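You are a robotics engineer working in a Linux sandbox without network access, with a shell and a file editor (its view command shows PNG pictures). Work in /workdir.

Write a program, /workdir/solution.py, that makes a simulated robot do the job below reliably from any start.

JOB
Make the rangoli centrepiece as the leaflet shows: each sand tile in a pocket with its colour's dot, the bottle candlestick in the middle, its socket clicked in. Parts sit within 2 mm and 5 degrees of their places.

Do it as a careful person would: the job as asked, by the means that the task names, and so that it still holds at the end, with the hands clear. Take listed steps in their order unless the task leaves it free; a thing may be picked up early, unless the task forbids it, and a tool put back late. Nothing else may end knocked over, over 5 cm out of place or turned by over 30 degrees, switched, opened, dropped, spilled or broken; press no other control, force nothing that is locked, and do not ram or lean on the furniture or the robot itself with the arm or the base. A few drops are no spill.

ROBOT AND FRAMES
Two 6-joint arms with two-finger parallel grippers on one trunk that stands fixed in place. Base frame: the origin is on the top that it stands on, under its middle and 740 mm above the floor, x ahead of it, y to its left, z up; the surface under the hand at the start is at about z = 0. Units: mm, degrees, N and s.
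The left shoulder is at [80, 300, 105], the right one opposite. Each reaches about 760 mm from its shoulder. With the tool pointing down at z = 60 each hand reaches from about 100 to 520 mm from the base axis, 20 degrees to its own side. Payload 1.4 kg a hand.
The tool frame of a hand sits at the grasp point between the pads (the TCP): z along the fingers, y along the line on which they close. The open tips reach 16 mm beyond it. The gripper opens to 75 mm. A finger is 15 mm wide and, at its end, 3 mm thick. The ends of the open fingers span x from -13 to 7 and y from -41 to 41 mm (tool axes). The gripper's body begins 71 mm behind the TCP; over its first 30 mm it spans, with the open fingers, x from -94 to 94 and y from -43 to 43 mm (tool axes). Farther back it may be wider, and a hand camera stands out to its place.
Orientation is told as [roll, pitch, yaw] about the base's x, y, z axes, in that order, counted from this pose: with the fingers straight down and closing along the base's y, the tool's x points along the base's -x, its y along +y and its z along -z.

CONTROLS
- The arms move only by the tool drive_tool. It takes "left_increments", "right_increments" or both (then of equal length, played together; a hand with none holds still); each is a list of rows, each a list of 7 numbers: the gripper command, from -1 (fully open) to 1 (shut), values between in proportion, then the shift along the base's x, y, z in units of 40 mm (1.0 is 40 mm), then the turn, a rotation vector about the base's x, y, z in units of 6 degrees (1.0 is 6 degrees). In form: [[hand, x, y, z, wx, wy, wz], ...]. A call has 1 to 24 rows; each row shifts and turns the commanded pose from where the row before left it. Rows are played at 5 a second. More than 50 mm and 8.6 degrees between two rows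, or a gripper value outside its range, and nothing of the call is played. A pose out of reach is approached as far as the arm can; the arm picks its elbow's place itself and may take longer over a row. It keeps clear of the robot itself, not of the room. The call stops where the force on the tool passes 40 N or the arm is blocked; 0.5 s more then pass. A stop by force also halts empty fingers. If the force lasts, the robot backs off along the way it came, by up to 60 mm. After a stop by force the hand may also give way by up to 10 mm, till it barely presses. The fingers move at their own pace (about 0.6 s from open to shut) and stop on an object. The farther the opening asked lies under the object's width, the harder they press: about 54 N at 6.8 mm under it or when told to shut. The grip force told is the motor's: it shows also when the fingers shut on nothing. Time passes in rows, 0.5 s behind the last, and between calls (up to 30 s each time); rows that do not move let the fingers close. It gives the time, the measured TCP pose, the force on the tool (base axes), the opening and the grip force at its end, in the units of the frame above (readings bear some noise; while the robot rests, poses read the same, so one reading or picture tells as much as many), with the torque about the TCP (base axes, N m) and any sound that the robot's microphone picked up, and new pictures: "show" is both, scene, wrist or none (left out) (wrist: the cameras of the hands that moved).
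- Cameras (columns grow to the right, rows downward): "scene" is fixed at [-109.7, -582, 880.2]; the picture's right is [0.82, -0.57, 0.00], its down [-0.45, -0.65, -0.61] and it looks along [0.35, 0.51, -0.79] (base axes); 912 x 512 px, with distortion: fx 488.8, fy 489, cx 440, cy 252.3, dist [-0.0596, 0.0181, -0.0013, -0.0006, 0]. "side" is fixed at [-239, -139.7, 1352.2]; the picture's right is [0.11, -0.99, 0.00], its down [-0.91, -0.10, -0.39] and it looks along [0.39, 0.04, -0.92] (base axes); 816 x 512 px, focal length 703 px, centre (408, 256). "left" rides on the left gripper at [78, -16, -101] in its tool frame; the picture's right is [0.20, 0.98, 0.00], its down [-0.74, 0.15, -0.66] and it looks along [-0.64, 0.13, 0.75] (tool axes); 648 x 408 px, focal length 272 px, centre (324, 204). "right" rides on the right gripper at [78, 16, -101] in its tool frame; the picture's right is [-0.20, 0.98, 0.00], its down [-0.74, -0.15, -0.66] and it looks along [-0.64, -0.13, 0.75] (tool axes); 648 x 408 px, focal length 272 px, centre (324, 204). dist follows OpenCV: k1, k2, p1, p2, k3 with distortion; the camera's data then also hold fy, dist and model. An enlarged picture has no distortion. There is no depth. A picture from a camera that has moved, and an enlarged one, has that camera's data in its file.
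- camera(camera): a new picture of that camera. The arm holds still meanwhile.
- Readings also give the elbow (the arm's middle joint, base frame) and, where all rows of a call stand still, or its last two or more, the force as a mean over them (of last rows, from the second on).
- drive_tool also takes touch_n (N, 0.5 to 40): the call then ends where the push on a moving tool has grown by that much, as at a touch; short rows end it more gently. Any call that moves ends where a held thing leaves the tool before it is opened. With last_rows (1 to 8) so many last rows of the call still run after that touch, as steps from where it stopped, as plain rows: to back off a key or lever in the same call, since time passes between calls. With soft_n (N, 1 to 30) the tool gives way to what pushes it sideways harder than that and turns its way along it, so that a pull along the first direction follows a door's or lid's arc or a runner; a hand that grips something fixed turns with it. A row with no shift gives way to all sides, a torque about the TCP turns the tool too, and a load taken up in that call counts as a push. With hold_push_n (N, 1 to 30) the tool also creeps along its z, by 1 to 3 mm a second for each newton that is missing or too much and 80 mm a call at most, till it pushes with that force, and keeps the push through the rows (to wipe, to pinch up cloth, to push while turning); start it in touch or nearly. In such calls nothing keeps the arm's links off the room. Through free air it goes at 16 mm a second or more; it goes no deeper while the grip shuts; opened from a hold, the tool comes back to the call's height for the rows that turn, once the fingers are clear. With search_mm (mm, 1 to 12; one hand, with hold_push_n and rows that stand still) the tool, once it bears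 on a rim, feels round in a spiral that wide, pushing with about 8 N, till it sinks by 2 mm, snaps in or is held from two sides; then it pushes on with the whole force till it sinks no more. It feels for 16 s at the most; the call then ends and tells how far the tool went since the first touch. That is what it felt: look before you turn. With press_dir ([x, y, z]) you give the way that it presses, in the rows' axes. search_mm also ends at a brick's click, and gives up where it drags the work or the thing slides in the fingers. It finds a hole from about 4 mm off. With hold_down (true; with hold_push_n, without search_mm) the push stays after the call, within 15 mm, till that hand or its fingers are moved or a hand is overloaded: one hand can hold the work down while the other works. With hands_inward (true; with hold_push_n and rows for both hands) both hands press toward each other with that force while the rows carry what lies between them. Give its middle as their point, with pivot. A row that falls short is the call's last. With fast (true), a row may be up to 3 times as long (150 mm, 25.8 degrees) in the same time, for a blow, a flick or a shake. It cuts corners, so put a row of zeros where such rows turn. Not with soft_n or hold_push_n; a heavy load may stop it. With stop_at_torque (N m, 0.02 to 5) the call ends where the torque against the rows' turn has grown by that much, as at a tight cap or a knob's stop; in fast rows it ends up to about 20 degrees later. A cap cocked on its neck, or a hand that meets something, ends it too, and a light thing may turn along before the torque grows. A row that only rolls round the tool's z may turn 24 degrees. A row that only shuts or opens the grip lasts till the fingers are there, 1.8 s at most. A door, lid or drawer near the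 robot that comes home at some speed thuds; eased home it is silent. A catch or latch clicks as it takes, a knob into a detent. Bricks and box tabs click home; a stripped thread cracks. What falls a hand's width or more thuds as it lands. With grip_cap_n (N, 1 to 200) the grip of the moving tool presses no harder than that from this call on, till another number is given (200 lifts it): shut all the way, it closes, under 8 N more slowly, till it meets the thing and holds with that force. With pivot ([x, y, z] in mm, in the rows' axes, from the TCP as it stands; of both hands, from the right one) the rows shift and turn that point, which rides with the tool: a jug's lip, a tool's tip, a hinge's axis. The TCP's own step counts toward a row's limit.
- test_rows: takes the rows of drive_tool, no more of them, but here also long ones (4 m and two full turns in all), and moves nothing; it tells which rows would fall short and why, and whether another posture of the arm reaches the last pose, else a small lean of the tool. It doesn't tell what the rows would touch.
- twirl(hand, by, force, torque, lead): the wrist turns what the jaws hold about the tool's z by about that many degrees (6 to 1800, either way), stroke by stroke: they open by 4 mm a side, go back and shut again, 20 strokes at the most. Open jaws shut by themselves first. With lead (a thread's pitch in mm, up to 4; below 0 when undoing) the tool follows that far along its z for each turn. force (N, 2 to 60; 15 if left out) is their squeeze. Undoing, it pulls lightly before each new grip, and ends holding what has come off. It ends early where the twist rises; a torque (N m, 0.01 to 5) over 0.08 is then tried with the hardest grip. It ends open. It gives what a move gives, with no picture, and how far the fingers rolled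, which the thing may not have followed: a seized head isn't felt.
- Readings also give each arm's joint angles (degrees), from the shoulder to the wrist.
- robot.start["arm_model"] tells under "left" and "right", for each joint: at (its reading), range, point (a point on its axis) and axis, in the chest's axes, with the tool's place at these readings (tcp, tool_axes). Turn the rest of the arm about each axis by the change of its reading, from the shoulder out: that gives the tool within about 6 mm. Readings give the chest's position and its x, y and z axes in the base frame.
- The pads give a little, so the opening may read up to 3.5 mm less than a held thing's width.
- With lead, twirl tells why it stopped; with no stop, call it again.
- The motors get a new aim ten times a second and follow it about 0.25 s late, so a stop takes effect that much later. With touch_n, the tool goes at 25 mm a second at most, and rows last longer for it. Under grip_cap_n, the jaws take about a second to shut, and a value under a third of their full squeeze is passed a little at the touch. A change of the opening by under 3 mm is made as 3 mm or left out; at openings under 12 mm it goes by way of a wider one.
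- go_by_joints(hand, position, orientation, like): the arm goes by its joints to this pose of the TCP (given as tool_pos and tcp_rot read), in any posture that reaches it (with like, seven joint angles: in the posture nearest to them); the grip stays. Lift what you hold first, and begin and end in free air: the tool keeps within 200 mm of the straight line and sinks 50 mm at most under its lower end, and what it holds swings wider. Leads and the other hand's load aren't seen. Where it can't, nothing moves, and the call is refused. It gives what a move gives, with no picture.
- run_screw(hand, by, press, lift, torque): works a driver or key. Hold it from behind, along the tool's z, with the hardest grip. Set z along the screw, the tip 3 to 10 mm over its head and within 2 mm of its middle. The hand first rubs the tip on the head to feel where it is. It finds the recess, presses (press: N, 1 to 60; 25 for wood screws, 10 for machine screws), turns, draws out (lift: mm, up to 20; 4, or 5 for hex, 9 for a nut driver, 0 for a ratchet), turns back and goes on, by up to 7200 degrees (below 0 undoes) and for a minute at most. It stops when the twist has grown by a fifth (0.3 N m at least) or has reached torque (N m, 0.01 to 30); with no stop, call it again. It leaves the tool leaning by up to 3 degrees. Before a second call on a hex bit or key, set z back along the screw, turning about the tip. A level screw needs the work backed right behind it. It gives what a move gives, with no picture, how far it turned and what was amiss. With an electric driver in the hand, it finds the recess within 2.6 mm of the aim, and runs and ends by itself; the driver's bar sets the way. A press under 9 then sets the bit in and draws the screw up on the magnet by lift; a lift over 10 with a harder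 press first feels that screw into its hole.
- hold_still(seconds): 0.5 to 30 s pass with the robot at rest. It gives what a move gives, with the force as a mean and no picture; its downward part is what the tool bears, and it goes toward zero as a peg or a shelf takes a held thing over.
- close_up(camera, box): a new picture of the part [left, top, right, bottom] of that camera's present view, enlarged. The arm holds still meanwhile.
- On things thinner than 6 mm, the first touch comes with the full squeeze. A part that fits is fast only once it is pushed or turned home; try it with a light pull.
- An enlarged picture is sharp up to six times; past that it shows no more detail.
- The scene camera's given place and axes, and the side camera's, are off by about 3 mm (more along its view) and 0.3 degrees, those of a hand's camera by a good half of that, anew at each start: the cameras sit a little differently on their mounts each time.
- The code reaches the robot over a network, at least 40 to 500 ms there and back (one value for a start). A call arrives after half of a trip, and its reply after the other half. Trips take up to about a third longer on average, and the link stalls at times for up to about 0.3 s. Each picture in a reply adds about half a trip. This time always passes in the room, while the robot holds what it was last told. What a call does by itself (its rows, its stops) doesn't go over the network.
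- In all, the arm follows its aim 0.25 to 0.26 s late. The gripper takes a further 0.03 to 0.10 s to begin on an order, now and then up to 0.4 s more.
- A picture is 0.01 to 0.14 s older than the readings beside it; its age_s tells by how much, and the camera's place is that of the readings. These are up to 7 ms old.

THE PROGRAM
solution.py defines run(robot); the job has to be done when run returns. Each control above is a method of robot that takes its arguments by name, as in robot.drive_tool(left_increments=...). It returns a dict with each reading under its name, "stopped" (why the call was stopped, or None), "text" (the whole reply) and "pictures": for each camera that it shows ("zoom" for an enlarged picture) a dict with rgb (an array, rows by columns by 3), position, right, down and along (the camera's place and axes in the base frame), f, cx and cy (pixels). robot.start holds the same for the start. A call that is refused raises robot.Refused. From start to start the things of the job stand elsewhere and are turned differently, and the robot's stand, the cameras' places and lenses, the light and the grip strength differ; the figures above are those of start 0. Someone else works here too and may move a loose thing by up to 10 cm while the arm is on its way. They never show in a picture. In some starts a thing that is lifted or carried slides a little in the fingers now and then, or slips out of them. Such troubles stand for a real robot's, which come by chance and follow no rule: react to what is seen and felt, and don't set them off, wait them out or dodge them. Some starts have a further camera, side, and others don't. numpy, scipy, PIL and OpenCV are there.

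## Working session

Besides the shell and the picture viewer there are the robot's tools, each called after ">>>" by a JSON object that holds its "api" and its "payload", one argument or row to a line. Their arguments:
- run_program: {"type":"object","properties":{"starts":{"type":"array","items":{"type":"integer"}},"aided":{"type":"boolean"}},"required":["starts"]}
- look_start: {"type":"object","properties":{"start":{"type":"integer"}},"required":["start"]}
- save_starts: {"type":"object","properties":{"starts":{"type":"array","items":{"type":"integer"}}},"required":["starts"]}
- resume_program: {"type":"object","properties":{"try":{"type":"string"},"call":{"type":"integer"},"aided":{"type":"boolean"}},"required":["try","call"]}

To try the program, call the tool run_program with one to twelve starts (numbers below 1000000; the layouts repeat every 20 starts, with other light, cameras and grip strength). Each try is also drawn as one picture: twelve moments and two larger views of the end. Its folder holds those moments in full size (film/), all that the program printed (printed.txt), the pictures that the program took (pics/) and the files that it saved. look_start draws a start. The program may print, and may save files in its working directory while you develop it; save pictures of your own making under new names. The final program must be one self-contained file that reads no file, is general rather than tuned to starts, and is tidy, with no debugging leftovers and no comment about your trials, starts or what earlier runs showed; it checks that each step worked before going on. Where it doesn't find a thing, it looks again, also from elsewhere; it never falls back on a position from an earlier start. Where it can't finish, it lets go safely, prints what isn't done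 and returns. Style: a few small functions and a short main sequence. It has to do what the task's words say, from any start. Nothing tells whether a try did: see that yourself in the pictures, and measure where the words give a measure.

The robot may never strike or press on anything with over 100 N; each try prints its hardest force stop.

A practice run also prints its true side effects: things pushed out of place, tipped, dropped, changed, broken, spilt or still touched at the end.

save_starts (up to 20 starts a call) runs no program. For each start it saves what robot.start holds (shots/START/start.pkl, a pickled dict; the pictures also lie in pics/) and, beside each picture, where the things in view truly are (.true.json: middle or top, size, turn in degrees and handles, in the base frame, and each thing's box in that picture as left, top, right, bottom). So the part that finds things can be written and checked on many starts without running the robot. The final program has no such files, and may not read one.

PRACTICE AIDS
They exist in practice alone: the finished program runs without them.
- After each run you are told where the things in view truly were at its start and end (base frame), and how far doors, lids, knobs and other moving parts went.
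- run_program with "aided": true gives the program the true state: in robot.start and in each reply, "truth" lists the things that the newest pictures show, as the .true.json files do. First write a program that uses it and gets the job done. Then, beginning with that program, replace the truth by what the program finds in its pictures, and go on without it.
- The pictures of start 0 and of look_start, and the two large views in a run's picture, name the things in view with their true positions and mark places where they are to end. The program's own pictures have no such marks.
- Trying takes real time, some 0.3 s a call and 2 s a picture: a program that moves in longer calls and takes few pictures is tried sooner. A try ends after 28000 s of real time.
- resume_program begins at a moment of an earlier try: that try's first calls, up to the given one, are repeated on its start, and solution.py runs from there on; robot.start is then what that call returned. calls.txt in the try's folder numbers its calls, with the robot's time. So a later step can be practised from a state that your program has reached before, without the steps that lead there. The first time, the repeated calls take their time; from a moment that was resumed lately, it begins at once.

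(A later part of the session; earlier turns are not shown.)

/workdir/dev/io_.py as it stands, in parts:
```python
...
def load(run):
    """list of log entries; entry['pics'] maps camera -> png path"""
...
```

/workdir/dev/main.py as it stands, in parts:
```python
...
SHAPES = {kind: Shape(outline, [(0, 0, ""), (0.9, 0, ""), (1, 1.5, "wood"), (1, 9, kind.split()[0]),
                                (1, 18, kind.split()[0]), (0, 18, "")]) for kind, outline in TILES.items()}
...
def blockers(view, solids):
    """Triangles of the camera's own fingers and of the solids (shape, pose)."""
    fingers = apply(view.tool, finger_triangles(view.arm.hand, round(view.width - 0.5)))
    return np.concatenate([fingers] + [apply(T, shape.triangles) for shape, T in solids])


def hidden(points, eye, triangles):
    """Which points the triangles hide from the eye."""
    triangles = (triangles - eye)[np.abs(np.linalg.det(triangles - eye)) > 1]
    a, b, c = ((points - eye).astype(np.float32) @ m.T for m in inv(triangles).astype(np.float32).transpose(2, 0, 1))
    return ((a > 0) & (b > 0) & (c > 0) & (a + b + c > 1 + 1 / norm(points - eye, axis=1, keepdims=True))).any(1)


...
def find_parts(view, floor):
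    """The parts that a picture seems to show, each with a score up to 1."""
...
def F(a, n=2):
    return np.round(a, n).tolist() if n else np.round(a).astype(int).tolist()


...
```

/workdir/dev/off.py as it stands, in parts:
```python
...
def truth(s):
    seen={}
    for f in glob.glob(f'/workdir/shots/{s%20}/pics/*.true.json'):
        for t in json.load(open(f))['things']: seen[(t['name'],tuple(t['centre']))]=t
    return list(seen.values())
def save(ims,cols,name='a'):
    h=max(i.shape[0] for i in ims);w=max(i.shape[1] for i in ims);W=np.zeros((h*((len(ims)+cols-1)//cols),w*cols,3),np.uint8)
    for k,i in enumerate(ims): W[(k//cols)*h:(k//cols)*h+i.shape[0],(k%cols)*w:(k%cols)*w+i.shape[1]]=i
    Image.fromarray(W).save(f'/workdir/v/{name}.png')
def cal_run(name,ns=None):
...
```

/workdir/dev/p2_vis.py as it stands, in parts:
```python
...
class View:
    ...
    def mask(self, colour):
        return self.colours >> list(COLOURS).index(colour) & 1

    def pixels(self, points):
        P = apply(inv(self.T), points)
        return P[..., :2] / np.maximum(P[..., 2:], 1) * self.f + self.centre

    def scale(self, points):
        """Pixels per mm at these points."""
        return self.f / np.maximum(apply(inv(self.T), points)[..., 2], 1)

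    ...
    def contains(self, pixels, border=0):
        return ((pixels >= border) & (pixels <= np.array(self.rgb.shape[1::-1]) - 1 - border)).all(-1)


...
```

```bash
cd /workdir/dev; cat p5_arm.py p6_plan.py p9_dev.py kin.py io_.py
```

```text
# ---------------------------------------------------------------- driving an arm

class Arm:
    """One arm with its gripper and camera. Poses given to it are true ones; its readings are off by its errors."""

    def __init__(self, robot, hand):
        self.robot, self.hand, self.errors, self.gain = robot, hand, ERROR_MEAN.copy(), np.ones(3)
        self.opening, self.play, self.q, self.load = 75, 0, None, None
        self.note(robot.start)
        self.mount = inv(self.reading) @ camera_pose(robot.start["pictures"][hand])
        self.rest = np.array([-45 * SIDE[hand], -55, 115, 80, 0, 0])

    def note(self, reply):
        roll, pitch, yaw = reply[self.hand + "_tcp_rot"]
        self.reading = pose(*reply[self.hand + "_tool_pos"], rz=yaw) @ pose(ry=pitch) @ pose(rx=roll) @ FINGERS_DOWN
        before, self.q = self.q, joints(self.hand, self.reading)
        if before is not None:
            self.play = np.clip(self.play - (self.q[0] - before[0]) / self.errors[21], -1, 1)
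        self.reply, self.width = reply, reply[self.hand + "_width"]

    def tool_at(self, q):
        return true_tool(self.hand, self.errors, q, self.play)

    @property
    def tool(self):
        return self.tool_at(self.q)

    def angles(self, T, rounds=3):
        """Motor angles that bring the tool to T."""
        q = joints(self.hand, T)
        for _ in range(rounds if leeway(q) > -8 else 0):
            q = joints(self.hand, links(self.hand, q)[2] @ inv(self.tool_at(q)) @ T)
        return q

    def body(self):
        """Points of the hand and of what it holds, in the tool's axes."""
        if self.load is None:
            return hand_points(self.hand, round(self.opening))
        return np.vstack([hand_points(self.hand, round(self.width)), apply(self.load.held, SHAPES[self.load.kind].skin)])

    def drive(self, aims, rest=1, **options):
        """Pass through these motor poses."""
        steps = [between(a, b) / [40, 40, 40, 6, 6, 6] for a, b in zip([self.reading] + aims, aims)]
        rows = [[1 - self.opening / 37.5, *map(float, step)] for step in steps + [np.zeros(6)] * rest]
        for first in range(0, len(rows), 24):
            self.note(self.robot.drive_tool(**{self.hand + "_increments": rows[first:first + 24]}, **options))
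            if self.reply["stopped"]:
                raise Trouble(f"the {self.hand} arm was stopped: {self.reply['stopped']}")

    def shift(self, step, pace=12, **options):
        count = int(max(norm(step[:3]) / pace, norm(step[3:]) / 4)) + 1
        self.drive([moved(self.reading, np.array(step) * (k + 1) / count) for k in range(count)], **options)

    def way_to(self, T):
        return between(self.reading, links(self.hand, self.angles(T))[2])

    def settle(self, T, within=1.0):
        """Go straight to T and take up what the soft joints leave over."""
        for attempt in range(6):
            step = self.way_to(T)
            if max(norm(step[:3]), norm(step[3:])) < within:
                return
            self.shift(step * (1 if attempt == 0 or norm(step[:3]) > 3 else 0.7))
        if norm(self.way_to(T)[:3]) > 4:
            raise Trouble(f"the {self.hand} arm does not get to its place")

    def swing(self, corners):
        """Go by the joints through these motor angles."""
        legs = [waypoints(self.hand, a, b, 28, 7.5) for a, b in zip([self.q] + corners, corners)]
        self.drive([links(self.hand, q)[2] for leg in legs for q in leg])

    def grip(self, opening):
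        self.opening = min(opening, 75)
        self.drive([], rest=2)

    def look(self, points=None):
        """A picture, enlarged round the points if any are given."""
        if points is None:
            return View(self, self.robot.camera(camera=self.hand)["pictures"][self.hand])
        lens = self.robot.start["pictures"][self.hand]
        size = np.array(lens["rgb"].shape[1::-1])
        P = apply(inv(self.tool @ self.mount @ pose(*self.errors[15:21])), points)
        pixels = np.clip(P[:, :2] / np.maximum(P[:, 2:], 1) * lens["f"] + [lens["cx"], lens["cy"]], 0, size)
        half = size / 2 * np.clip(((np.ptp(pixels, axis=0) + 24) / size).max(), 0.2, 0.95)
        middle = np.clip((pixels.min(0) + pixels.max(0)) / 2, half, size - half)
        box = np.r_[middle - half, middle + half].tolist()
        return View(self, self.robot.close_up(camera=self.hand, box=box)["pictures"]["zoom"])


def waypoints(hand, a, b, mm, degrees):
    """Joint angles from a to b, at most so far apart at the tool."""
    probes = [links(hand, q)[2] for q in np.linspace(a, b, 8)]
    steps = np.array([between(A, B) for A, B in zip(probes, probes[1:])]) * 7
    count = int(max(norm(steps[:, :3], axis=1).max() / mm, norm(steps[:, 3:], axis=1).max() / degrees)) + 1
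    return np.linspace(a, b, count + 1)[1:]


def route(arm, goal, room):
    """Motor angles to pass on a short, clear way to the goal; the shoulder lifts the hand over what stands between."""
    body = arm.body()
    allowed = max(room.crowding(apply(arm.tool_at(q), body))[0] for q in (arm.q, goal))

    @cache
    def price(a, b):
        steps = waypoints(arm.hand, a, b, 10, 4)
        hits, near = np.transpose([room.crowding(apply(arm.tool_at(q), body)) for q in steps])
        return len(steps) + 5 * near.sum() + 1000 * hits.sum() if hits.max() <= allowed else np.inf

    def lifted(q, lift, fold):
        return tuple(np.r_[q[0], np.maximum(q[1:] + fold * (arm.rest - q)[1:] - [lift, 0, 0, 0, 0], JOINT_LOW[1:])])

    best, least = None, np.inf
    for fold in (0, 0.3, 0.7):
        for up, down in sorted(product((0, 3, 6, 10, 16, 24, 34), repeat=2), key=sum):
            way = [tuple(arm.q), lifted(arm.q, up, fold), lifted(goal, down, fold), tuple(goal)]
            cost = price(*way[:2]) + price(*way[2:])
            if cost + len(waypoints(arm.hand, *way[1:3], 10, 4)) < least and cost + price(*way[1:3]) < least:
                best, least = way, cost + price(*way[1:3])
        if least < 1000:
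            break
    if best is None:
        raise Trouble(f"there is no clear way for the {arm.hand} arm")
    return [np.array(q) for q in dict.fromkeys(best)][1:]


def viewpoint(arm, target, room, rng):
    """Motor angles of some clear pose whose camera looks at the target, from near and from above if it can."""
    for far in np.linspace(0, 1, 1500):
        distance = rng.uniform(200, 280 + 450 * far)
        spot = arm.mount[:3, 3] + distance * np.array([-sin(17), 0, cos(17)])
        lean = pose(0, 0, 0, *rng.normal(size=2) * (12 + 25 * far))
        q = arm.angles(pose(*target) @ lean @ pose(rz=rng.uniform(0, 360)) @ FINGERS_DOWN @ pose(*-spot), 1)
        if leeway(q) > 4 and room.crowding(apply(arm.tool_at(q) , arm.body()) - [0, 0, 10])[1] == 0:
            return q
    raise Trouble(f"the {arm.hand} camera cannot be brought to see there")


# ---------------------------------------------------------------- choosing how to move a part

STANDOFF, LIFT = pose(z=-35), 18


def grasp(width, x, height, turn, pitch, depth=11.5):
    """The tool's pose in the part's axes; the pads meet the part at this height, so far beyond the TCP."""
    T = pose(x, 0, height + 3 * abs(sin(pitch)), rz=turn) @ pose(ry=-pitch) @ FINGERS_DOWN @ pose(-1, 0, -depth)
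    return SimpleNamespace(T=T, width=width, price=abs(pitch) / 20 + (0.5 if turn % 180 else 0))


PITCHES = (-20, -10, 0, 10, 20, 28, 35)
GRASPS = {"petal": [grasp(30, 6, 13, turn, pitch) for turn in (0, 180) for pitch in PITCHES],
          "diamond": [grasp(width, 0, 13, turn, pitch) for width, turn in ((24, 0), (20.6, 31), (20.6, -31))
                      for pitch in PITCHES],
          **{kind: [grasp(width, 0, height, 0, pitch, depth) for pitch in PITCHES] for kind, width, height, depth in [
              ("bottle", 27, 134, 4), ("ring", 46, 7.5, 11.5), ("socket", 26, 27, 9), ("dish", 55, 7.5, 11.5),
              ("candle", 20, 45, 7)]}}
# The turns about its upright axis under which a part looks the same.
ALIKE = {"petal": [0], "diamond": [0, 180], **{kind: range(0, 360, 15) for kind in SHAPES if kind not in TILES}}


def holds(arm, kind, T, room, rise, among=None):
    """For each grasp that works on a part at T and above it: its least price, and the part's pose turned to suit."""
    form, found = kind.split()[-1], {}
    for (index, way), turn in product(enumerate(GRASPS[form]), ALIKE[form]):
        if among is not None and index not in among:
            continue
        tool = T @ pose(rz=turn) @ way.T
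        if leeway(joints(arm.hand, tool)) < -2:
            continue
        poses = tool, tool @ STANDOFF, pose(z=rise) @ tool
        spare = min(leeway(arm.angles(P, 1)) for P in poses)
        body = hand_points(arm.hand, round(min(way.width + 14, 75)))
        hits, near = room.crowding(np.vstack([apply(P, body) for P in poses])) if spare > 2 else (1, 0)
        price = way.price + near / 2 + 6 / max(spare, 2) + abs(joints(arm.hand, tool)[5]) / 200
        if hits == 0 and price < found.get(index, (np.inf,))[0]:
            found[index] = price, T @ pose(rz=turn)
    return found


def moves(arm, part, takes, place, sets):
    """The ways to bring a part to a place with one grasp."""
    return [SimpleNamespace(price=takes[k][0] + sets[k][0], arm=arm, part=part, place=place, start=takes[k][1],
                            goal=sets[k][1], grasp=GRASPS[part.kind.split()[-1]][k]) for k in takes.keys() & sets.keys()]


def F(a, n=2):
    return np.round(a, n).tolist() if n else np.round(a).astype(int).tolist()


REC = [None]


def log(*a):
    print(f'[{REC[0].n}]' if REC[0] else '', *a)
import numpy as np, json
from scipy.spatial.transform import Rotation as Ro
SIDE={'left':-1,'right':1}
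L1,L2,L3,BEND=264.05,252.25,74.0,13.77
TCP=np.array([44.0,0,166.3])
LO=np.array([-145,-86,4,-87,-86,-116.]);HI=np.array([145,116,173,87,86,116.])
DOWN=np.diag([-1.,1,-1])
def rot(ax,deg): return Ro.from_euler(ax,deg,degrees=True).as_matrix()
def pose(R,p):
    T=np.eye(4);T[:3,:3]=R;T[:3,3]=p;return T
def fk(hand,q):
    a,b,c,d,e,g=q
    u=lambda t:np.array([np.sin(np.radians(t)),0,np.cos(np.radians(t))])
    Rz=rot('z',a)
    W=np.array([60,-300*SIDE[hand],105])+Rz@(np.array([20,0,0])+L1*u(b)+L2*u(b+c-BEND)+L3*u(b+c+d))
    R=Rz@rot('y',b+c+d)@rot('x',e)@rot('z',g)
    return pose(R,W+R@TCP)
def ik(hand,T):
    R=T[:3,:3];W=T[:3,3]-R@TCP-np.array([60,-300*SIDE[hand],105])
    a=np.degrees(np.arctan2(W[1],W[0]))
    th,e,g=Ro.from_matrix(rot('z',-a)@R).as_euler('YXZ',degrees=True);th%=360
    x=np.hypot(W[0],W[1])-20-L3*np.sin(np.radians(th));z=W[2]-L3*np.cos(np.radians(th))
    k=(x*x+z*z-L1*L1-L2*L2)/(2*L1*L2)
    if abs(k)>1: return None
    el=np.arccos(k);b=np.degrees(np.arctan2(x,z)-np.arctan2(L2*np.sin(el),L1+L2*np.cos(el)))
    c=np.degrees(el)+BEND
    return np.array([a,b,c,th-b-c,e,g])
def margin(q): return -99 if q is None else min((q-LO).min(),(HI-q).min())
def joints(hand,r):
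    j=r[hand+'_joint angles'];s=SIDE[hand]
    return np.array([s*j[0],j[1],j[3],j[4],s*(j[5]-90),s*j[6]])
def read(hand,r):
    return pose(rot('xyz',r[hand+'_tcp_rot'])@DOWN,r[hand+'_tool_pos'])
def tp(x,y,z,yaw=0,pitch=0,roll=0):
    return pose(rot('z',yaw)@rot('y',-pitch)@rot('x',roll)@DOWN,[x,y,z])
def diff(A,B):
    return np.r_[B[:3,3]-A[:3,3],np.degrees(Ro.from_matrix(B[:3,:3]@A[:3,:3].T).as_rotvec())]
class Rec:
    def __init__(s,robot):
        s.r=robot;s.n=0;s.start=robot.start;s.Refused=robot.Refused;s.f=open('log.jsonl','w');s.put('start',{},robot.start)
    def put(s,name,kw,r):
        d={k:v for k,v in r.items() if k not in('pictures',)}
        d['cams']=list(r.get('pictures',{}) or {})
        s.f.write(json.dumps({'n':s.n,'call':name,'kw':kw,'r':d},default=lambda o:o.tolist())+'\n');s.f.flush()
    def __getattr__(s,name):
        def f(**kw):
            r=getattr(s.r,name)(**kw);s.n+=1;s.put(name,kw,r);return r
        return f
class Arm:
    def __init__(s,robot,hand):
        s.robot=robot;s.hand=hand;s.r=robot.start;s.cmd=read(hand,s.r);s.grip=-1
    @property
    def T(s): return read(s.hand,s.r)
    @property
    def q(s): return joints(s.hand,s.r)
    def play(s,poses,still=0,**kw):
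        rows=[]
        for P in poses:
            d=diff(s.cmd,P);rows.append([s.grip,*(d[:3]/40),*(d[3:]/6)]);s.cmd=P
        rows+=[[s.grip,0,0,0,0,0,0]]*still
        for i in range(0,len(rows),24):
            k=dict(kw)
            if i+24<len(rows): k.pop('show',None)
            s.r=s.robot.drive_tool(**{s.hand+'_increments':[[float(x) for x in r] for r in rows[i:i+24]]},**k)
        return s.r
    def goq(s,q,**kw):
        q0=ik(s.hand,s.cmd);q=np.array(q,float)
        n=1
        while True:
            P=[fk(s.hand,q0+(q-q0)*t) for t in np.linspace(0,1,n+1)]
            D=np.array([diff(a,b) for a,b in zip(P,P[1:])])
            if np.linalg.norm(D[:,:3],axis=1).max()<35 and np.linalg.norm(D[:,3:],axis=1).max()<8: break
            n+=1
        return s.play(P[1:],**kw)
    def go(s,T,**kw):
        q=ik(s.hand,T);assert margin(q)>-1,q
        return s.goq(q,**kw)
    def line(s,T,step=30,**kw):
        d=diff(s.cmd,T);n=int(max(np.linalg.norm(d[:3])/step,np.linalg.norm(d[3:])/8))+1
        A=s.cmd
        return s.play([pose(Ro.from_rotvec(np.radians(d[3:])*t).as_matrix()@A[:3,:3],A[:3,3]+d[:3]*t) for t in np.linspace(0,1,n+1)[1:]],**kw)
import json,glob,os,re,numpy as np
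from PIL import Image
def pic(path):
    d=json.load(open(path.replace('.png','.json')));d={k:(np.array(v) if isinstance(v,list) else v) for k,v in d.items()}
    d['rgb']=np.array(Image.open(path).convert('RGB'));d['path']=path;return d
def load(run):
    """list of log entries; entry['pics'] maps camera -> png path"""
    run=glob.glob(f'/workdir/runs/{run}*')[0]
    L=[json.loads(l) for l in open(run+'/log.jsonl')]
    nums=sorted({int(os.path.basename(f).split('_')[0]) for f in glob.glob(run+'/pics/*.png')})
    k=0
    for e in L:
        e['pics']={}
        if e['r'].get('cams') and k<len(nums):
            for c in e['r']['cams']: e['pics'][c]=f'{run}/pics/{nums[k]:03d}_{c}.png'
            k+=1
    return L
def proj(p,X):
    D=(np.asarray(X,float)-p['position'])@np.array([p['right'],p['down'],p['along']]).T
    x,y=D[...,0]/D[...,2],D[...,1]/D[...,2]
    if 'dist' in p:
        k1,k2,p1,p2,k3=p['dist'];r=x*x+y*y;g=1+r*(k1+r*(k2+r*k3))
        x,y=x*g+2*p1*x*y+p2*(r+2*x*x),y*g+p1*(r+2*y*y)+2*p2*x*y
    return np.stack([x*p['f']+p['cx'],y*p.get('fy',p['f'])+p['cy']],-1)
def back(p,uv,z):
    uv=np.asarray(uv,float)
    d=p['along']+((uv[...,0]-p['cx'])/p['f'])[...,None]*p['right']+((uv[...,1]-p['cy'])/p['f'])[...,None]*p['down']
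    return p['position']+d*((z-p['position'][2])/d[...,2])[...,None]
```

```bash
cd /workdir/dev; cat p7_job.py; cat t5.py; sort -n /tmp/mem.txt | head -3;  sort -n /tmp/mem.txt | tail -3; ls ../runs; ls ../runs/009*
```

```text
# ---------------------------------------------------------------- the bench: what is known, and looking for it

# Swing, shoulder, elbow, wrist turn and roll of the right arm for a first look over the table.
SURVEY = [(-45, -15, 60, -20, 90), (-10, -30, 90, -20, 90), (25, -15, 60, -20, 90), (60, -10, 60, -20, 90),
          (50, -20, 100, 0, 0), (60, -5, 70, 20, -90), (25, -35, 90, 20, -90), (-10, -5, 70, 20, -90),
          (-45, -30, 90, 20, -90), (-20, -25, 100, 0, 0)]
# Each part of the candlestick: its foot's height over the slate's top, and how far it slides down to get there.
STACK = {"bottle": (-6, 6), "ring": (104, 40), "socket": (130, 14), "dish": (147, 21), "candle": (148, 20)}
SLATE = Shape(CIRCLE, [(0, -20, ""), (SLATE_RADIUS, -20, ""), (SLATE_RADIUS, 0, ""), (0, 0, "")])


class Bench:
    """The arms, the slate with its places, the furniture and the parts."""

    def __init__(self, robot):
        self.arms, self.rng = [Arm(robot, hand) for hand in SIDE], np.random.default_rng(1)
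        self.slate, self.places, self.parts = None, [], []
        self.fixed = np.maximum(165, np.minimum(2.1 * (MAP_POINTS[..., 0] - 465), 300))

    def solids(self, without=()):
        return [(SHAPES[part.kind], part.T) for part in self.parts if not any(part is other for other in without)]

    def heights(self, without=()):
        solids = self.solids(without) + [(SLATE, self.slate)] * (self.slate is not None)
        return np.maximum(self.fixed, height_map([apply(T, np.vstack(rings)) for shape, T in solids
                                                  for rings in zip(shape.corners, shape.corners[1:])]))

    def floor(self, point):
        """The height of what a part would stand on there; None off the work area."""
        if norm(point[:2] - self.slate[:2, 3]) < SLATE_RADIUS:
            return SLATE_TOP
        height = np.median(self.fixed[cells(point + disc(0, 0, 0, 12))])
        return height if height < 30 and 60 < point[0] < 640 and abs(point[1]) < 720 else None

    def travel(self, arm, goal):
        """Take one arm to these motor angles, with the other one out of the way."""
        room = Room(self.heights())
        for other in self.arms:
            if other is not arm and np.abs(other.q - other.rest).max() > 5:
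                other.swing(route(other, other.rest, room))
        arm.swing(route(arm, goal, room))

    def look_at(self, arm, target, points=None):
        self.travel(arm, viewpoint(arm, target, Room(self.heights()), self.rng))
        return arm.look(points)

    def survey(self):
        for arm in self.arms:
            side = SIDE[arm.hand]
            for swing, shoulder, elbow, turn, roll in SURVEY:
                self.travel(arm, np.array([side * swing, shoulder, elbow, 84, side * turn, side * roll]))
                yield arm.look()

    def explore(self):
        """Calibrate on the slate, first from high up and then from nearer, and map the table."""
        for arm in self.arms:
            arm.swing([np.r_[arm.q[0], -15, arm.q[2:]], arm.rest])
        views, sightings, known = list(self.survey()), [], 0
        for wanted in (4, 5):
            for arm in self.arms:
                for _ in range(wanted):
                    sightings += self.sight_slate(views[known:])
                    known = len(views)
                    if self.slate is None:
                        raise Trouble("the slate was not found")
                    views.append(self.look_at(arm, self.slate[:3, 3], apply(self.slate, disc(0, 0, 0, SLATE_RADIUS))))
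            self.slate = calibrate(self.arms, sightings, self.slate)
            for view in views:
                view.update()
            (self.fixed, self.green), self.parts = furniture(views), []
            self.places = self.read_places([view for view, _ in sightings])
            self.take_stock(views)
            log('cal', len(sightings), F(between(np.eye(4), self.slate)), F(np.abs([between(self.slate, v.T @ x) for v, x in sightings]).max(0)))
        log('parts', [(p.kind, F(p.T[:3, 3], 0), round(heading(p.T)), round(p.score, 2)) for p in self.parts])

    def sight_slate(self, views):
        sightings = []
        for view in views:
            S = see_slate([view], self.slate)
            if S is not None:
                self.slate = pose(*S[:2, 3], SLATE_TOP, rz=heading(S)) if self.slate is None else self.slate
                sightings.append((view, inv(view.T) @ S))
        return sightings

    def read_places(self, views):
        """The pockets, each for the colour that its dot shows, and the places of the candlestick's parts."""
        places = []
        for form, colours, first, radius, dot in [("petal", ("yellow", "red"), 0, 70, 74),
                                                  ("diamond", ("white", "blue"), 30, 95, 95)]:
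            turns = range(first, 360, 60)
            dots = apply(self.slate, [(dot * cos(turn), dot * sin(turn), -POCKET_DEPTH) for turn in turns])
            votes = [sum(sample(view.mask(colour), view.pixels(dots)).astype(int) for view in views) for colour in colours]
            places += [SimpleNamespace(kind=f"{colours[choice]} {form}", T=pose(rz=turn) @ pose(radius, 0, -POCKET_DEPTH),
                                       slide=POCKET_DEPTH) for turn, choice in zip(turns, np.argmax(votes, 0))]
        return places + [SimpleNamespace(kind=kind, T=pose(z=z), slide=slide) for kind, (z, slide) in STACK.items()]

    def missing(self, kind):
        return sum(place.kind == kind for place in self.places) - sum(part.kind == kind for part in self.parts)

    def take_stock(self, views):
        """Forget the loose parts that are gone from where they were, and add those that are newly seen."""
        for part in [part for part in self.parts if part.place is None]:
            shares = [colour_share(view, part.kind, part.T, self.solids([part])) for view in views
                      if view.scale(part.T[:3, 3]) > 1]
            if max((share for share in shares if share is not None), default=1) < 0.15:
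                log('gone', part.kind, F(part.T[:3, 3], 0))
                self.forget(part)
        sights = [sight for view in views for sight in find_parts(view, self.floor) if sight.score > 0.6]
        for sight in sorted(sights, key=lambda sight: -sight.score - 0.2 * (sight.kind == "bottle")):
            if self.missing(sight.kind) > 0 and not any(explains(part, sight) for part in self.parts):
                self.parts.append(sight)

    def forget(self, part):
        self.parts = [other for other in self.parts if other is not part]
        self.last_seen = part.T[:3, 3]

    def search(self):
        """Look round till no part is missing: near where one was lost, then where the table was hidden, then all over."""
        unseen = MAP_POINTS[(cv2.dilate(self.green, None) == 0) & (self.heights() == 0) & (
            np.hypot(MAP_POINTS[..., 0] - 330, MAP_POINTS[..., 1] / 2.4) < 290)]
        for attempt in range(24):
            lost = [kind for kind in SHAPES if self.missing(kind) > 0]
            if not lost:
                return
            log('search', lost)
            if attempt == 10:
                self.take_stock(list(self.survey()))
                continue
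            near = getattr(self, "last_seen", None) is not None and attempt < 6
            target = self.last_seen + self.rng.normal(size=3) * 15 * attempt if near else self.rng.choice(unseen)
            arm = min(self.arms, key=lambda arm: norm(target - arm_base(arm.hand)))
            self.take_stock([self.look_at(arm, np.r_[target[:2], 10])])
        raise Trouble("not found: " + ", ".join(lost))

    def free_spots(self):
        """Level places on the table or a tray with room for any part."""
        heights = self.heights()
        reach = cv2.getStructuringElement(cv2.MORPH_ELLIPSE, (41, 41))
        level = (cv2.dilate(heights, reach) == cv2.erode(heights, reach)) & (
            (heights == TRAY_FLOOR) | (cv2.erode(self.green, reach) > 0))
        return np.c_[MAP_POINTS[level][:, :2], heights[level]][::23]

    def plan(self, places):
        """The best next move toward filling one of these places: straight there, or to a spot for a new grasp."""
        room, stack = Room(self.heights()), [part for part in self.parts if part.place and part.kind in STACK]
        room = Room(self.heights(stack)) if stack else room
        sets = [(arm, place, holds(arm, place.kind, self.slate @ place.T, room, place.slide + 10))
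                for place in places for arm in self.arms]
        takes = []
        for part in self.parts:
            if part.place is None and any(place.kind == part.kind for place in places):
                around = Room(self.heights([part]))
                takes += [(arm, part, holds(arm, part.kind, part.T, around, LIFT)) for arm in self.arms]
        direct = [move for (arm, part, take), (other, place, set_) in product(takes, sets)
                  if arm is other and part.kind == place.kind for move in moves(arm, part, take, place, set_)]
        options = direct or self.detours([take for take in takes if take[2]], [set_ for set_ in sets if set_[2]])
        if not options:
            raise Trouble(f"no arm can bring a {places[0].kind} to its place")
        return min(options, key=lambda move: move.price + self.rng.uniform(0, 0.5))

    def detours(self, takes, sets):
        """Moves to a free spot from which one arm or the other can bring the part home."""
        pairs = [(take, set_) for take, set_ in product(takes, sets) if take[1].kind == set_[1].kind]
        room, spots, options = Room(self.heights()), self.free_spots(), []
        for _ in range(1500 * bool(pairs)):
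            (arm, part, take), (other, place, set_) = pairs[self.rng.integers(len(pairs))]
            ways = norm(spots - part.T[:3, 3], axis=1) + norm(spots - (self.slate @ place.T)[:3, 3], axis=1)
            pick = min(self.rng.integers(len(spots), size=8), key=lambda k: ways[k])
            T = pose(*spots[pick], rz=self.rng.uniform(0, 360))
            first = moves(arm, part, take, None, holds(arm, part.kind, T, room, LIFT, take))
            then = first and moves(other, part, holds(other, part.kind, T, room, LIFT, set_), place, set_)
            if then:
                options.append(min(first, key=lambda move: move.price))
                options[-1].price += min(move.price for move in then) + ways[pick] / 100
            if len(options) > 25:
                break
        return options


# ---------------------------------------------------------------- moving a part

def corners_of(kind, T):
    return apply(T, SHAPES[kind].skin)


def pick_up(bench, move):
    """Measure the part from close by, grip it and lift it."""
    arm, part, way = move.arm, move.part, move.grasp
    arm.opening = min(way.width + 14, 75)
    bench.travel(arm, arm.angles(move.start @ way.T @ STANDOFF))
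    wide = arm.look()
    bench.take_stock([wide])
    others = bench.solids([part])
    T, share = fit_edges([wide], SHAPES[part.kind], move.start, [4, 4, 3, 1, 1, 4], 6, others)
    if share > 0.4:
        T, share = fit_edges([arm.look(corners_of(part.kind, T))], SHAPES[part.kind], T, [2, 2, 2, 1.5, 1.5, 3], 3, others)
    log(' at', F(between(move.start, T)), round(share, 2))
    if share < 0.65:
        bench.forget(part)
        bench.take_stock([wide])
        raise Trouble(f"the {part.kind} is not where it was")
    part.T = T
    arm.settle(T @ way.T @ pose(z=-14), 1.5)
    arm.settle(T @ way.T, 0.8)
    log(' grasp', F(between(T @ way.T, arm.tool)))
    arm.grip(0)
    bench.forget(part)
    log(' width', arm.width)
    if not -5 < arm.width - way.width < 2:
        raise Trouble(f"the fingers missed the {part.kind}")
    arm.load, part.held = part, inv(arm.tool) @ T
    arm.shift([0, 0, LIFT, 0, 0, 0], 6)


def measure_load(bench, arm, others=()):
    """Find anew how the part sits in the fingers."""
    part = arm.load
    view = arm.look(corners_of(part.kind, arm.tool @ part.held))
    fits = [fit_edges([view], SHAPES[part.kind], view.tool @ part.held, [2, 2, 2, 2, 2, 3], 3, others)]
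    if fits[0][1] < 0.85:
        fits.append(fit_edges([view], SHAPES[part.kind], view.tool @ part.held, [6, 6, 6, 10, 10, 10], 9, others))
    T, share = max(fits, key=lambda fit: fit[1])
    log(' held', F(between(view.tool @ part.held, T)), round(share, 2))
    if share < 0.5:
        raise Trouble(f"the {part.kind} cannot be made out in the fingers")
    part.held = inv(view.tool) @ T


def measure_slate(bench, arm, kind):
    """The slate's pose as this camera has it now; high above the slate, the bottle on it serves as the mark."""
    if kind in STACK and kind != "bottle":
        T = bench.slate @ pose(z=STACK["bottle"][0])
        others = [(SHAPES[part.kind], part.T) for part in bench.parts if part.place and part.kind in list(STACK)[1:]]
        others += [(SHAPES[arm.load.kind], arm.tool @ arm.load.held)] if arm.load else []
        B, share = fit_edges([arm.look(apply(T, [(x, y, z) for x in (-27, 27) for y in (-27, 27) for z in (55, 150)]))],
                             SHAPES["bottle"], T, [4, 4, 3, 0.7, 0.7, 0.1], 6, others)
        log(' bottle', F(between(T, B)), round(share, 2))
        S = B @ inv(T) @ bench.slate if share > 0.5 else None
    else:
        S = see_slate([arm.look()], bench.slate)
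    if S is None:
        raise Trouble("the slate cannot be made out")
    log(' slate', F(between(bench.slate, S)))
    return S


def set_in(bench, move):
    """Bring the held part over its place, line it up and press it home; gives the part's pose."""
    arm, part, place = move.arm, move.part, move.place
    above = pose(z=place.slide + 8)
    bench.travel(arm, arm.angles(above @ move.goal @ inv(part.held)))
    for _ in range(3):
        goal = measure_slate(bench, arm, part.kind) @ inv(bench.slate) @ move.goal
        measure_load(bench, arm)
        arm.settle(above @ goal @ inv(part.held), 1.5)
        arm.settle(pose(z=place.slide + 3) @ goal @ inv(part.held), 0.6)
        log(' over', F(between(goal, arm.tool @ part.held)))
        gap = between(goal, arm.tool @ part.held)[2]
        arm.shift([0, 0, -gap - 5, 0, 0, 0], 3, rest=2)
        if part.kind == "socket":
            arm.drive([], rest=12, hold_push_n=30, press_dir=[0, 0, -1])
            log(arm.reply["text"][-400:])
        off = between(goal, arm.tool @ part.held)
        log(' down', F(off), arm.reply[arm.hand + '_force'])
        if off[2] < 2:
            arm.shift([0, 0, 3, 0, 0, 0])
            return goal
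        arm.settle(above @ goal @ inv(part.held), 2)
    raise Trouble(f"the {part.kind} does not go into its place")


def set_aside(bench, move):
    """Stand the held part on a free spot; gives its pose."""
    arm, part = move.arm, move.part
    bench.travel(arm, arm.angles(pose(z=LIFT) @ move.goal @ inv(part.held)))
    measure_load(bench, arm)
    arm.settle(pose(z=6) @ move.goal @ inv(part.held), 1.5)
    arm.shift([0, 0, -11, 0, 0, 0], 3, rest=2)
    log(' aside', F(between(move.goal, arm.tool @ part.held)), arm.reply[arm.hand + '_force'])
    return arm.tool @ part.held


def let_go(arm, width):
    arm.grip(width + 14)
    arm.load = None
    arm.shift(np.r_[arm.tool[:3, :3] @ STANDOFF[:3, 3], 0, 0, 0])


def carry_out(bench, move):
    arm, part = move.arm, move.part
    log('MOVE', part.kind, arm.hand, F(move.start[:3, 3], 0), '->', 'home' if move.place else 'aside', F(move.goal[:3, 3], 0), round(move.price, 1), F(arm.angles(move.start @ move.grasp.T), 0), F(arm.angles(move.goal @ move.grasp.T), 0))
    pick_up(bench, move)
    part.T = (set_in if move.place else set_aside)(bench, move)
    bench.parts.append(part)
    let_go(arm, move.grasp.width)
    T, share = fit_edges([arm.look(corners_of(part.kind, part.T))], SHAPES[part.kind], part.T, [2, 2, 2, 2, 2, 2], 3,
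                         bench.solids([part]) + [(SLATE, bench.slate)])
    log(' after', F(between(part.T, T)), round(share, 2))
    if move.place:
        part.place, part.T = move.place, move.goal


def fill(bench, forms):
    """Bring parts of this form to all their places."""
    troubles = 0
    while places := [place for place in bench.places if place.kind.endswith(forms)
                     and not any(part.place is place for part in bench.parts)]:
        try:
            bench.search()
            carry_out(bench, bench.plan(places))
        except Trouble as trouble:
            print(trouble)
            troubles += 1
            if troubles > 3:
                raise
            for arm in bench.arms:
                if arm.opening == 0:
                    let_go(arm, 61)


def run(robot):
    bench = Bench(robot)
    try:
        bench.explore()
        for form in ("petal", "diamond", *STACK):
            fill(bench, form)
    except Trouble as trouble:
        print("Not finished:", trouble)
    for arm in bench.arms:
        bench.travel(arm, arm.rest)
from off import *
import pickle,time
D=pickle.load(open('surv.pkl','rb'));A,V,S=D[1]
for a in A.values(): a.gain=np.ones(3)
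t=time.time();H,g=furniture(list(V.values()));print(time.time()-t)
L=load('007_start1');st=dict(L[0]['r']);st['pictures']={k:pic(v) for k,v in L[0]['pics'].items()}
b=Bench(SimpleNamespace(start=st));room=Room(b.heights())
for arm in b.arms[1:]:
    side=SIDE[arm.hand];arm.q=arm.rest
    for s in SURVEY:
        q=np.array([side*s[0],s[1],s[2],84,side*s[3],side*s[4]]);t=time.time();r=route(arm,q,room);arm.q=q
        print(s,room.crowding(apply(arm.tool_at(q),arm.body())),len(r),round(time.time()-t,2))
    t=time.time();print(viewpoint(arm,S[:3,3],room,b.rng),time.time()-t)
b.slate=S;b.fixed,b.green=H,g;b.places=b.read_places(list(V.values()));t=time.time();b.take_stock(list(V.values()));print(time.time()-t)
print([(p.kind,F(p.T[:3,3],0),round(float(p.score),2)) for p in b.parts],[p.kind for p in b.places])
t=time.time();m=b.plan(b.places[:6]);print(m.part.kind,m.place,m.price,time.time()-t)
save([np.dstack([np.clip(b.heights()*5,0,255),g*80,0*g]).astype(np.uint8)[::-1,::-1]],1)
241 3743
242 3742
249 3735
803 3181
808 3175
808 3176
002_start0
003_start0
004_start0
005_start0
006_start0
007_start1
007_start12
007_start13
007_start17
007_start2
007_start4
007_start7
007_start8
008_start0
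009_start0
009_start12
009_start17
009_start4
009_start7
009_start8
../runs/009_start0:
bench.pkl
calls.txt
film
film.png
log.jsonl
pics
printed.txt
solution.py

../runs/009_start12:
calls.txt
film
film.png
log.jsonl
pics
printed.txt
solution.py

../runs/009_start17:
calls.txt
film
film.png
log.jsonl
pics
printed.txt
solution.py

../runs/009_start4:
calls.txt
film
film.png
log.jsonl
pics
printed.txt
solution.py

../runs/009_start7:
calls.txt
film
film.png
log.jsonl
pics
printed.txt
solution.py

../runs/009_start8:
calls.txt
film
film.png
log.jsonl
pics
printed.txt
solution.py
```

```bash
cd /workdir; nproc; free -m; cat /tmp/mem.txt | head -3; cat runs/009_start4/printed.txt | cut -c1-1500 | head -20; ls runs/009_start4/pics | wc -l; cat mont.py; ls shots
```

```text
2
               total        used        free      shared  buff/cache   available
Mem:            3984         239        3819          13          99        3745
Swap:              0           0           0
317 3667
301 3683
288 3696
/workdir/dev/main.py:397: RuntimeWarning: invalid value encountered in divide
  strength *= mid / cv2.dilate(mid, np.ones((1, 7)))
[63] cal 17 [267.01, -98.34, 20.0, 0.0, 0.0, 4.68] [0.85, 0.68, 1.37, 0.31, 0.56, 0.21]
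[88] cal 27 [267.23, -98.0, 20.0, 0.0, 0.0, 4.69] [1.02, 0.95, 1.56, 0.36, 0.59, 0.19]
[88] parts [('ring', [373, -332, 11], 2, np.float64(0.97)), ('yellow petal', [261, 100, 4], -179, np.float64(0.97)), ('white diamond', [435, 291, 1], 2, np.float64(0.97)), ('red petal', [340, 284, 3], 14, np.float64(0.97)), ('red petal', [250, 221, 6], -3, np.float64(0.96)), ('red petal', [439, 234, 0], 13, np.float64(0.96)), ('yellow petal', [347, 170, 8], 177, np.float64(0.96)), ('blue diamond', [345, 226, 3], 11, np.float64(0.96)), ('blue diamond', [354, 109, 3], 9, np.float64(0.95)), ('yellow petal', [441, 117, 7], -3, np.float64(0.95)), ('white diamond', [247, 278, 6], 9, np.float64(0.94)), ('white diamond', [256, 162, 9], 8, np.float64(0.93)), ('blue diamond', [497, -358, 0], 15, np.float64(0.75)), ('candle', [502, -289, -7], 0, np.float64(0.71)), ('dish', [335, -426, 9], 3, np.float64(0.68)), ('socket', [196, -431, 0], 0, np.float64(0.64))]
[88] search ['bottle']
[91] search ['bottle']
[93] search ['bottle']
[95] search ['bottle']
[97] search ['bottle']
[99] search ['bottle']
[101] search ['bottle']
[103] search ['bottle']
[105] search ['bottle']
[107] search ['bottle']
[109] search ['bottle']
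[150] search ['bottle']
[153] search ['bottle']
[155] search ['bottle']
[157] search ['bottle']
170
import sys
from PIL import Image
out,cols,*fs=sys.argv[1:]
cols=int(cols)
ims=[Image.open(f).convert('RGB') for f in fs]
w=max(i.width for i in ims);h=max(i.height for i in ims)
W=Image.new('RGB',(w*cols,h*((len(ims)+cols-1)//cols)))
for k,i in enumerate(ims): W.paste(i,((k%cols)*w,(k//cols)*h))
W.save(out)
0
1
10
11
12
13
14
15
16
17
18
19
2
4
5
6
7
8
9
```

View /workdir/start0/pics/000_scene.png

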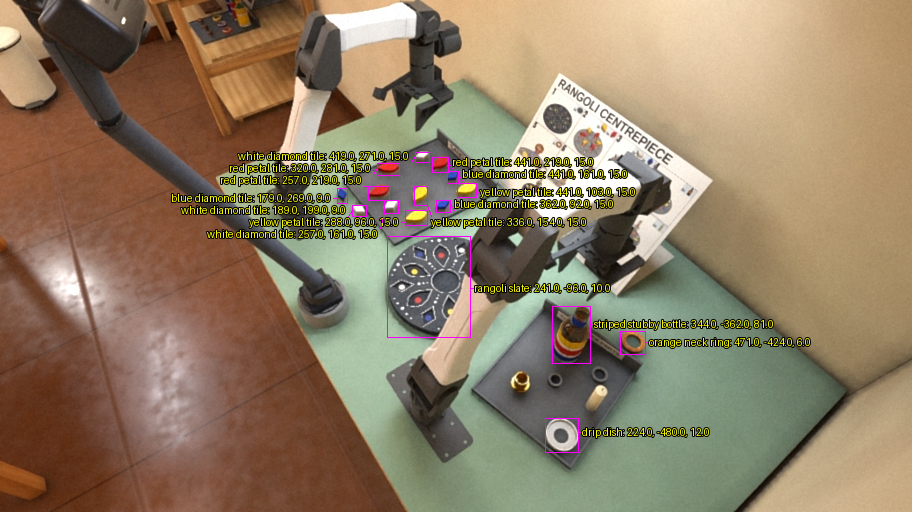

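```bash
cd /workdir/dev; cat > t6.py <<'E'
from off import *
import pickle
L,A,V,S,sg=cal_run('009_start4',ns=range(89))
pickle.dump((A,V,S),open('cal9_4.pkl','wb'))
print(list(V))
for t in truth(4): print(t['name'],t['centre'])
vs=[v for n,v in V.items() if n<60 and v.arm.hand=='right'][:10]
save([cv2.resize(v.rgb,None,fx=.75,fy=.75,interpolation=cv2.INTER_AREA) for v in vs[:9]],3)
E
python t6.py
```

```text
[4, 6, 8, 10, 12, 14, 16, 18, 20, 22, 25, 27, 29, 31, 33, 35, 37, 39, 41, 43, 46, 48, 51, 53, 57, 59, 61, 63, 67, 69, 71, 73, 76, 80, 82, 84, 86, 88, 91, 93, 95, 97, 99, 101, 103, 105, 107, 109, 111, 113, 115, 117, 119, 121, 123, 125, 127, 129, 132, 134, 136, 138, 140, 142, 144, 146, 148, 150, 153, 155, 157, 159, 161, 163, 165, 167, 169, 171, 173, 176, 179]
rangoli slate [269.0, -104.0, 10.0]
red petal tile [257.0, 214.0, 15.0]
yellow petal tile [353.0, 162.0, 15.0]
red petal tile [441.0, 226.0, 15.0]
yellow petal tile [265.0, 98.0, 15.0]
red petal tile [345.0, 278.0, 15.0]
yellow petal tile [448.0, 110.0, 15.0]
blue diamond tile [357.0, 104.0, 15.0]
white diamond tile [253.0, 272.0, 15.0]
blue diamond tile [515.0, 279.0, 9.0]
white diamond tile [261.0, 156.0, 15.0]
blue diamond tile [349.0, 220.0, 15.0]
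white diamond tile [437.0, 284.0, 15.0]
striped stubby bottle [498.0, -389.0, 75.0]
orange neck ring [371.0, -342.0, 12.0]
drip dish [335.0, -439.0, 12.0]
```

View /workdir/v/a.png

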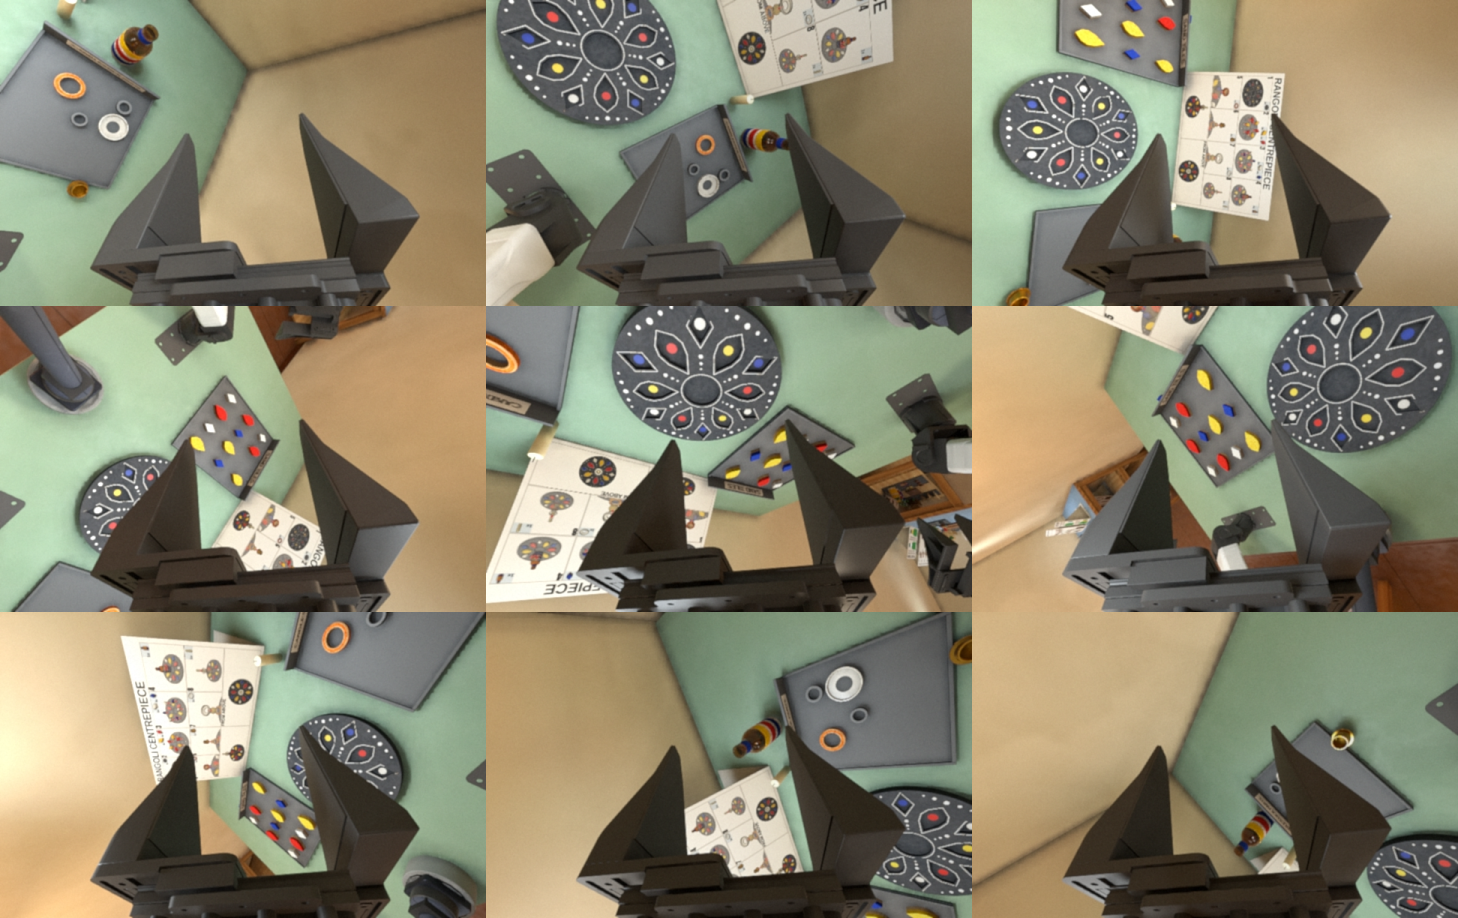

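```bash
cd /workdir/dev; cat > t7.py <<'E'
from off import *
import pickle,sys
A,V,S=pickle.load(open('cal9_4.pkl','rb'))
P={'bottle':(497,-381,0),'candle':(502,-289,0),'socket':(196,-431,0),'dish':(335,-429,6)}
PAL=dict(green=(0,90,0),brass=(120,80,0),cream=(230,200,150),white=(255,255,255),orange=(255,130,0),yellow=(255,255,0),red=(255,0,0),blue=(0,0,255))
ims=[]
for kind,p in P.items():
    k=0
    for n,v in V.items():
        c=np.array(p)+[0,0,SHAPES[kind].height/2];px=v.pixels(c)
        if not v.contains(px,15) or n>88 or hidden(c[None],v.T[:3,3],blockers(v,[])).all(): continue
        if k>=6: break
        k+=1
        r=int(v.scale(c)*max(45,SHAPES[kind].height*.6));M=np.float32([[75/r,0,75-px[0]*75/r],[0,75/r,75-px[1]*75/r]])
        m=np.zeros_like(v.rgb)
        for col,rgb in PAL.items(): m[v.mask(col)>0]=rgb
        ims.append(np.hstack([cv2.warpAffine(v.rgb,M,(150,150),flags=cv2.INTER_CUBIC),cv2.warpAffine(m,M,(150,150),flags=0)]))
        f=[s for s in find_parts(v,lambda q:p[2] if norm(q[:2]-p[:2])<60 else None)]
        print(kind,n,round(float(v.scale(c)),2),[(s.kind,round(float(s.score),2),F(s.T[:3,3],0)) for s in f if s.score>.2])
    ims+=[np.zeros((150,300,3),np.uint8)]*(6-k)
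save(ims,6)
E
python t7.py 2>&1 | grep -v Warn
```

```text
bottle 14 0.44 [('red petal', 0.61, [509, -407, 1]), ('white diamond', 0.36, [522, -343, -1]), ('blue diamond', 0.57, [496, -365, 2])]
bottle 25 0.65 [('ring', 0.24, [532, -388, -1]), ('socket', 0.22, [515, -385, -1])]
bottle 27 0.54 [('yellow petal', 0.54, [529, -399, -4])]
bottle 39 0.63 [('yellow petal', 0.4, [517, -374, 2])]
bottle 43 0.64 [('red petal', 0.6, [530, -386, -3]), ('bottle', 0.49, [505, -381, -4])]
candle 10 0.37 []
candle 12 0.4 [('candle', 0.7, [501, -288, -7])]
candle 14 0.46 [('candle', 0.48, [493, -276, -3])]
candle 16 0.34 []
candle 25 0.72 []
candle 27 0.55 []
socket 10 0.45 [('socket', 0.63, [195, -432, -3])]
socket 14 0.38 [('yellow petal', 0.59, [193, -440, 1]), ('socket', 0.56, [195, -432, -3])]
socket 25 0.66 [('socket', 0.51, [195, -431, -5])]
socket 41 0.75 []
dish 10 0.39 [('dish', 0.6, [335, -428, 12])]
dish 25 0.6 [('dish', 0.54, [336, -431, 11])]
dish 27 0.54 [('dish', 0.63, [332, -423, 25])]
dish 39 0.76 [('dish', 0.68, [337, -434, 6])]
dish 43 0.8 [('dish', 0.58, [338, -433, 5])]
dish 69 0.83 [('dish', 0.68, [332, -428, 9])]
```

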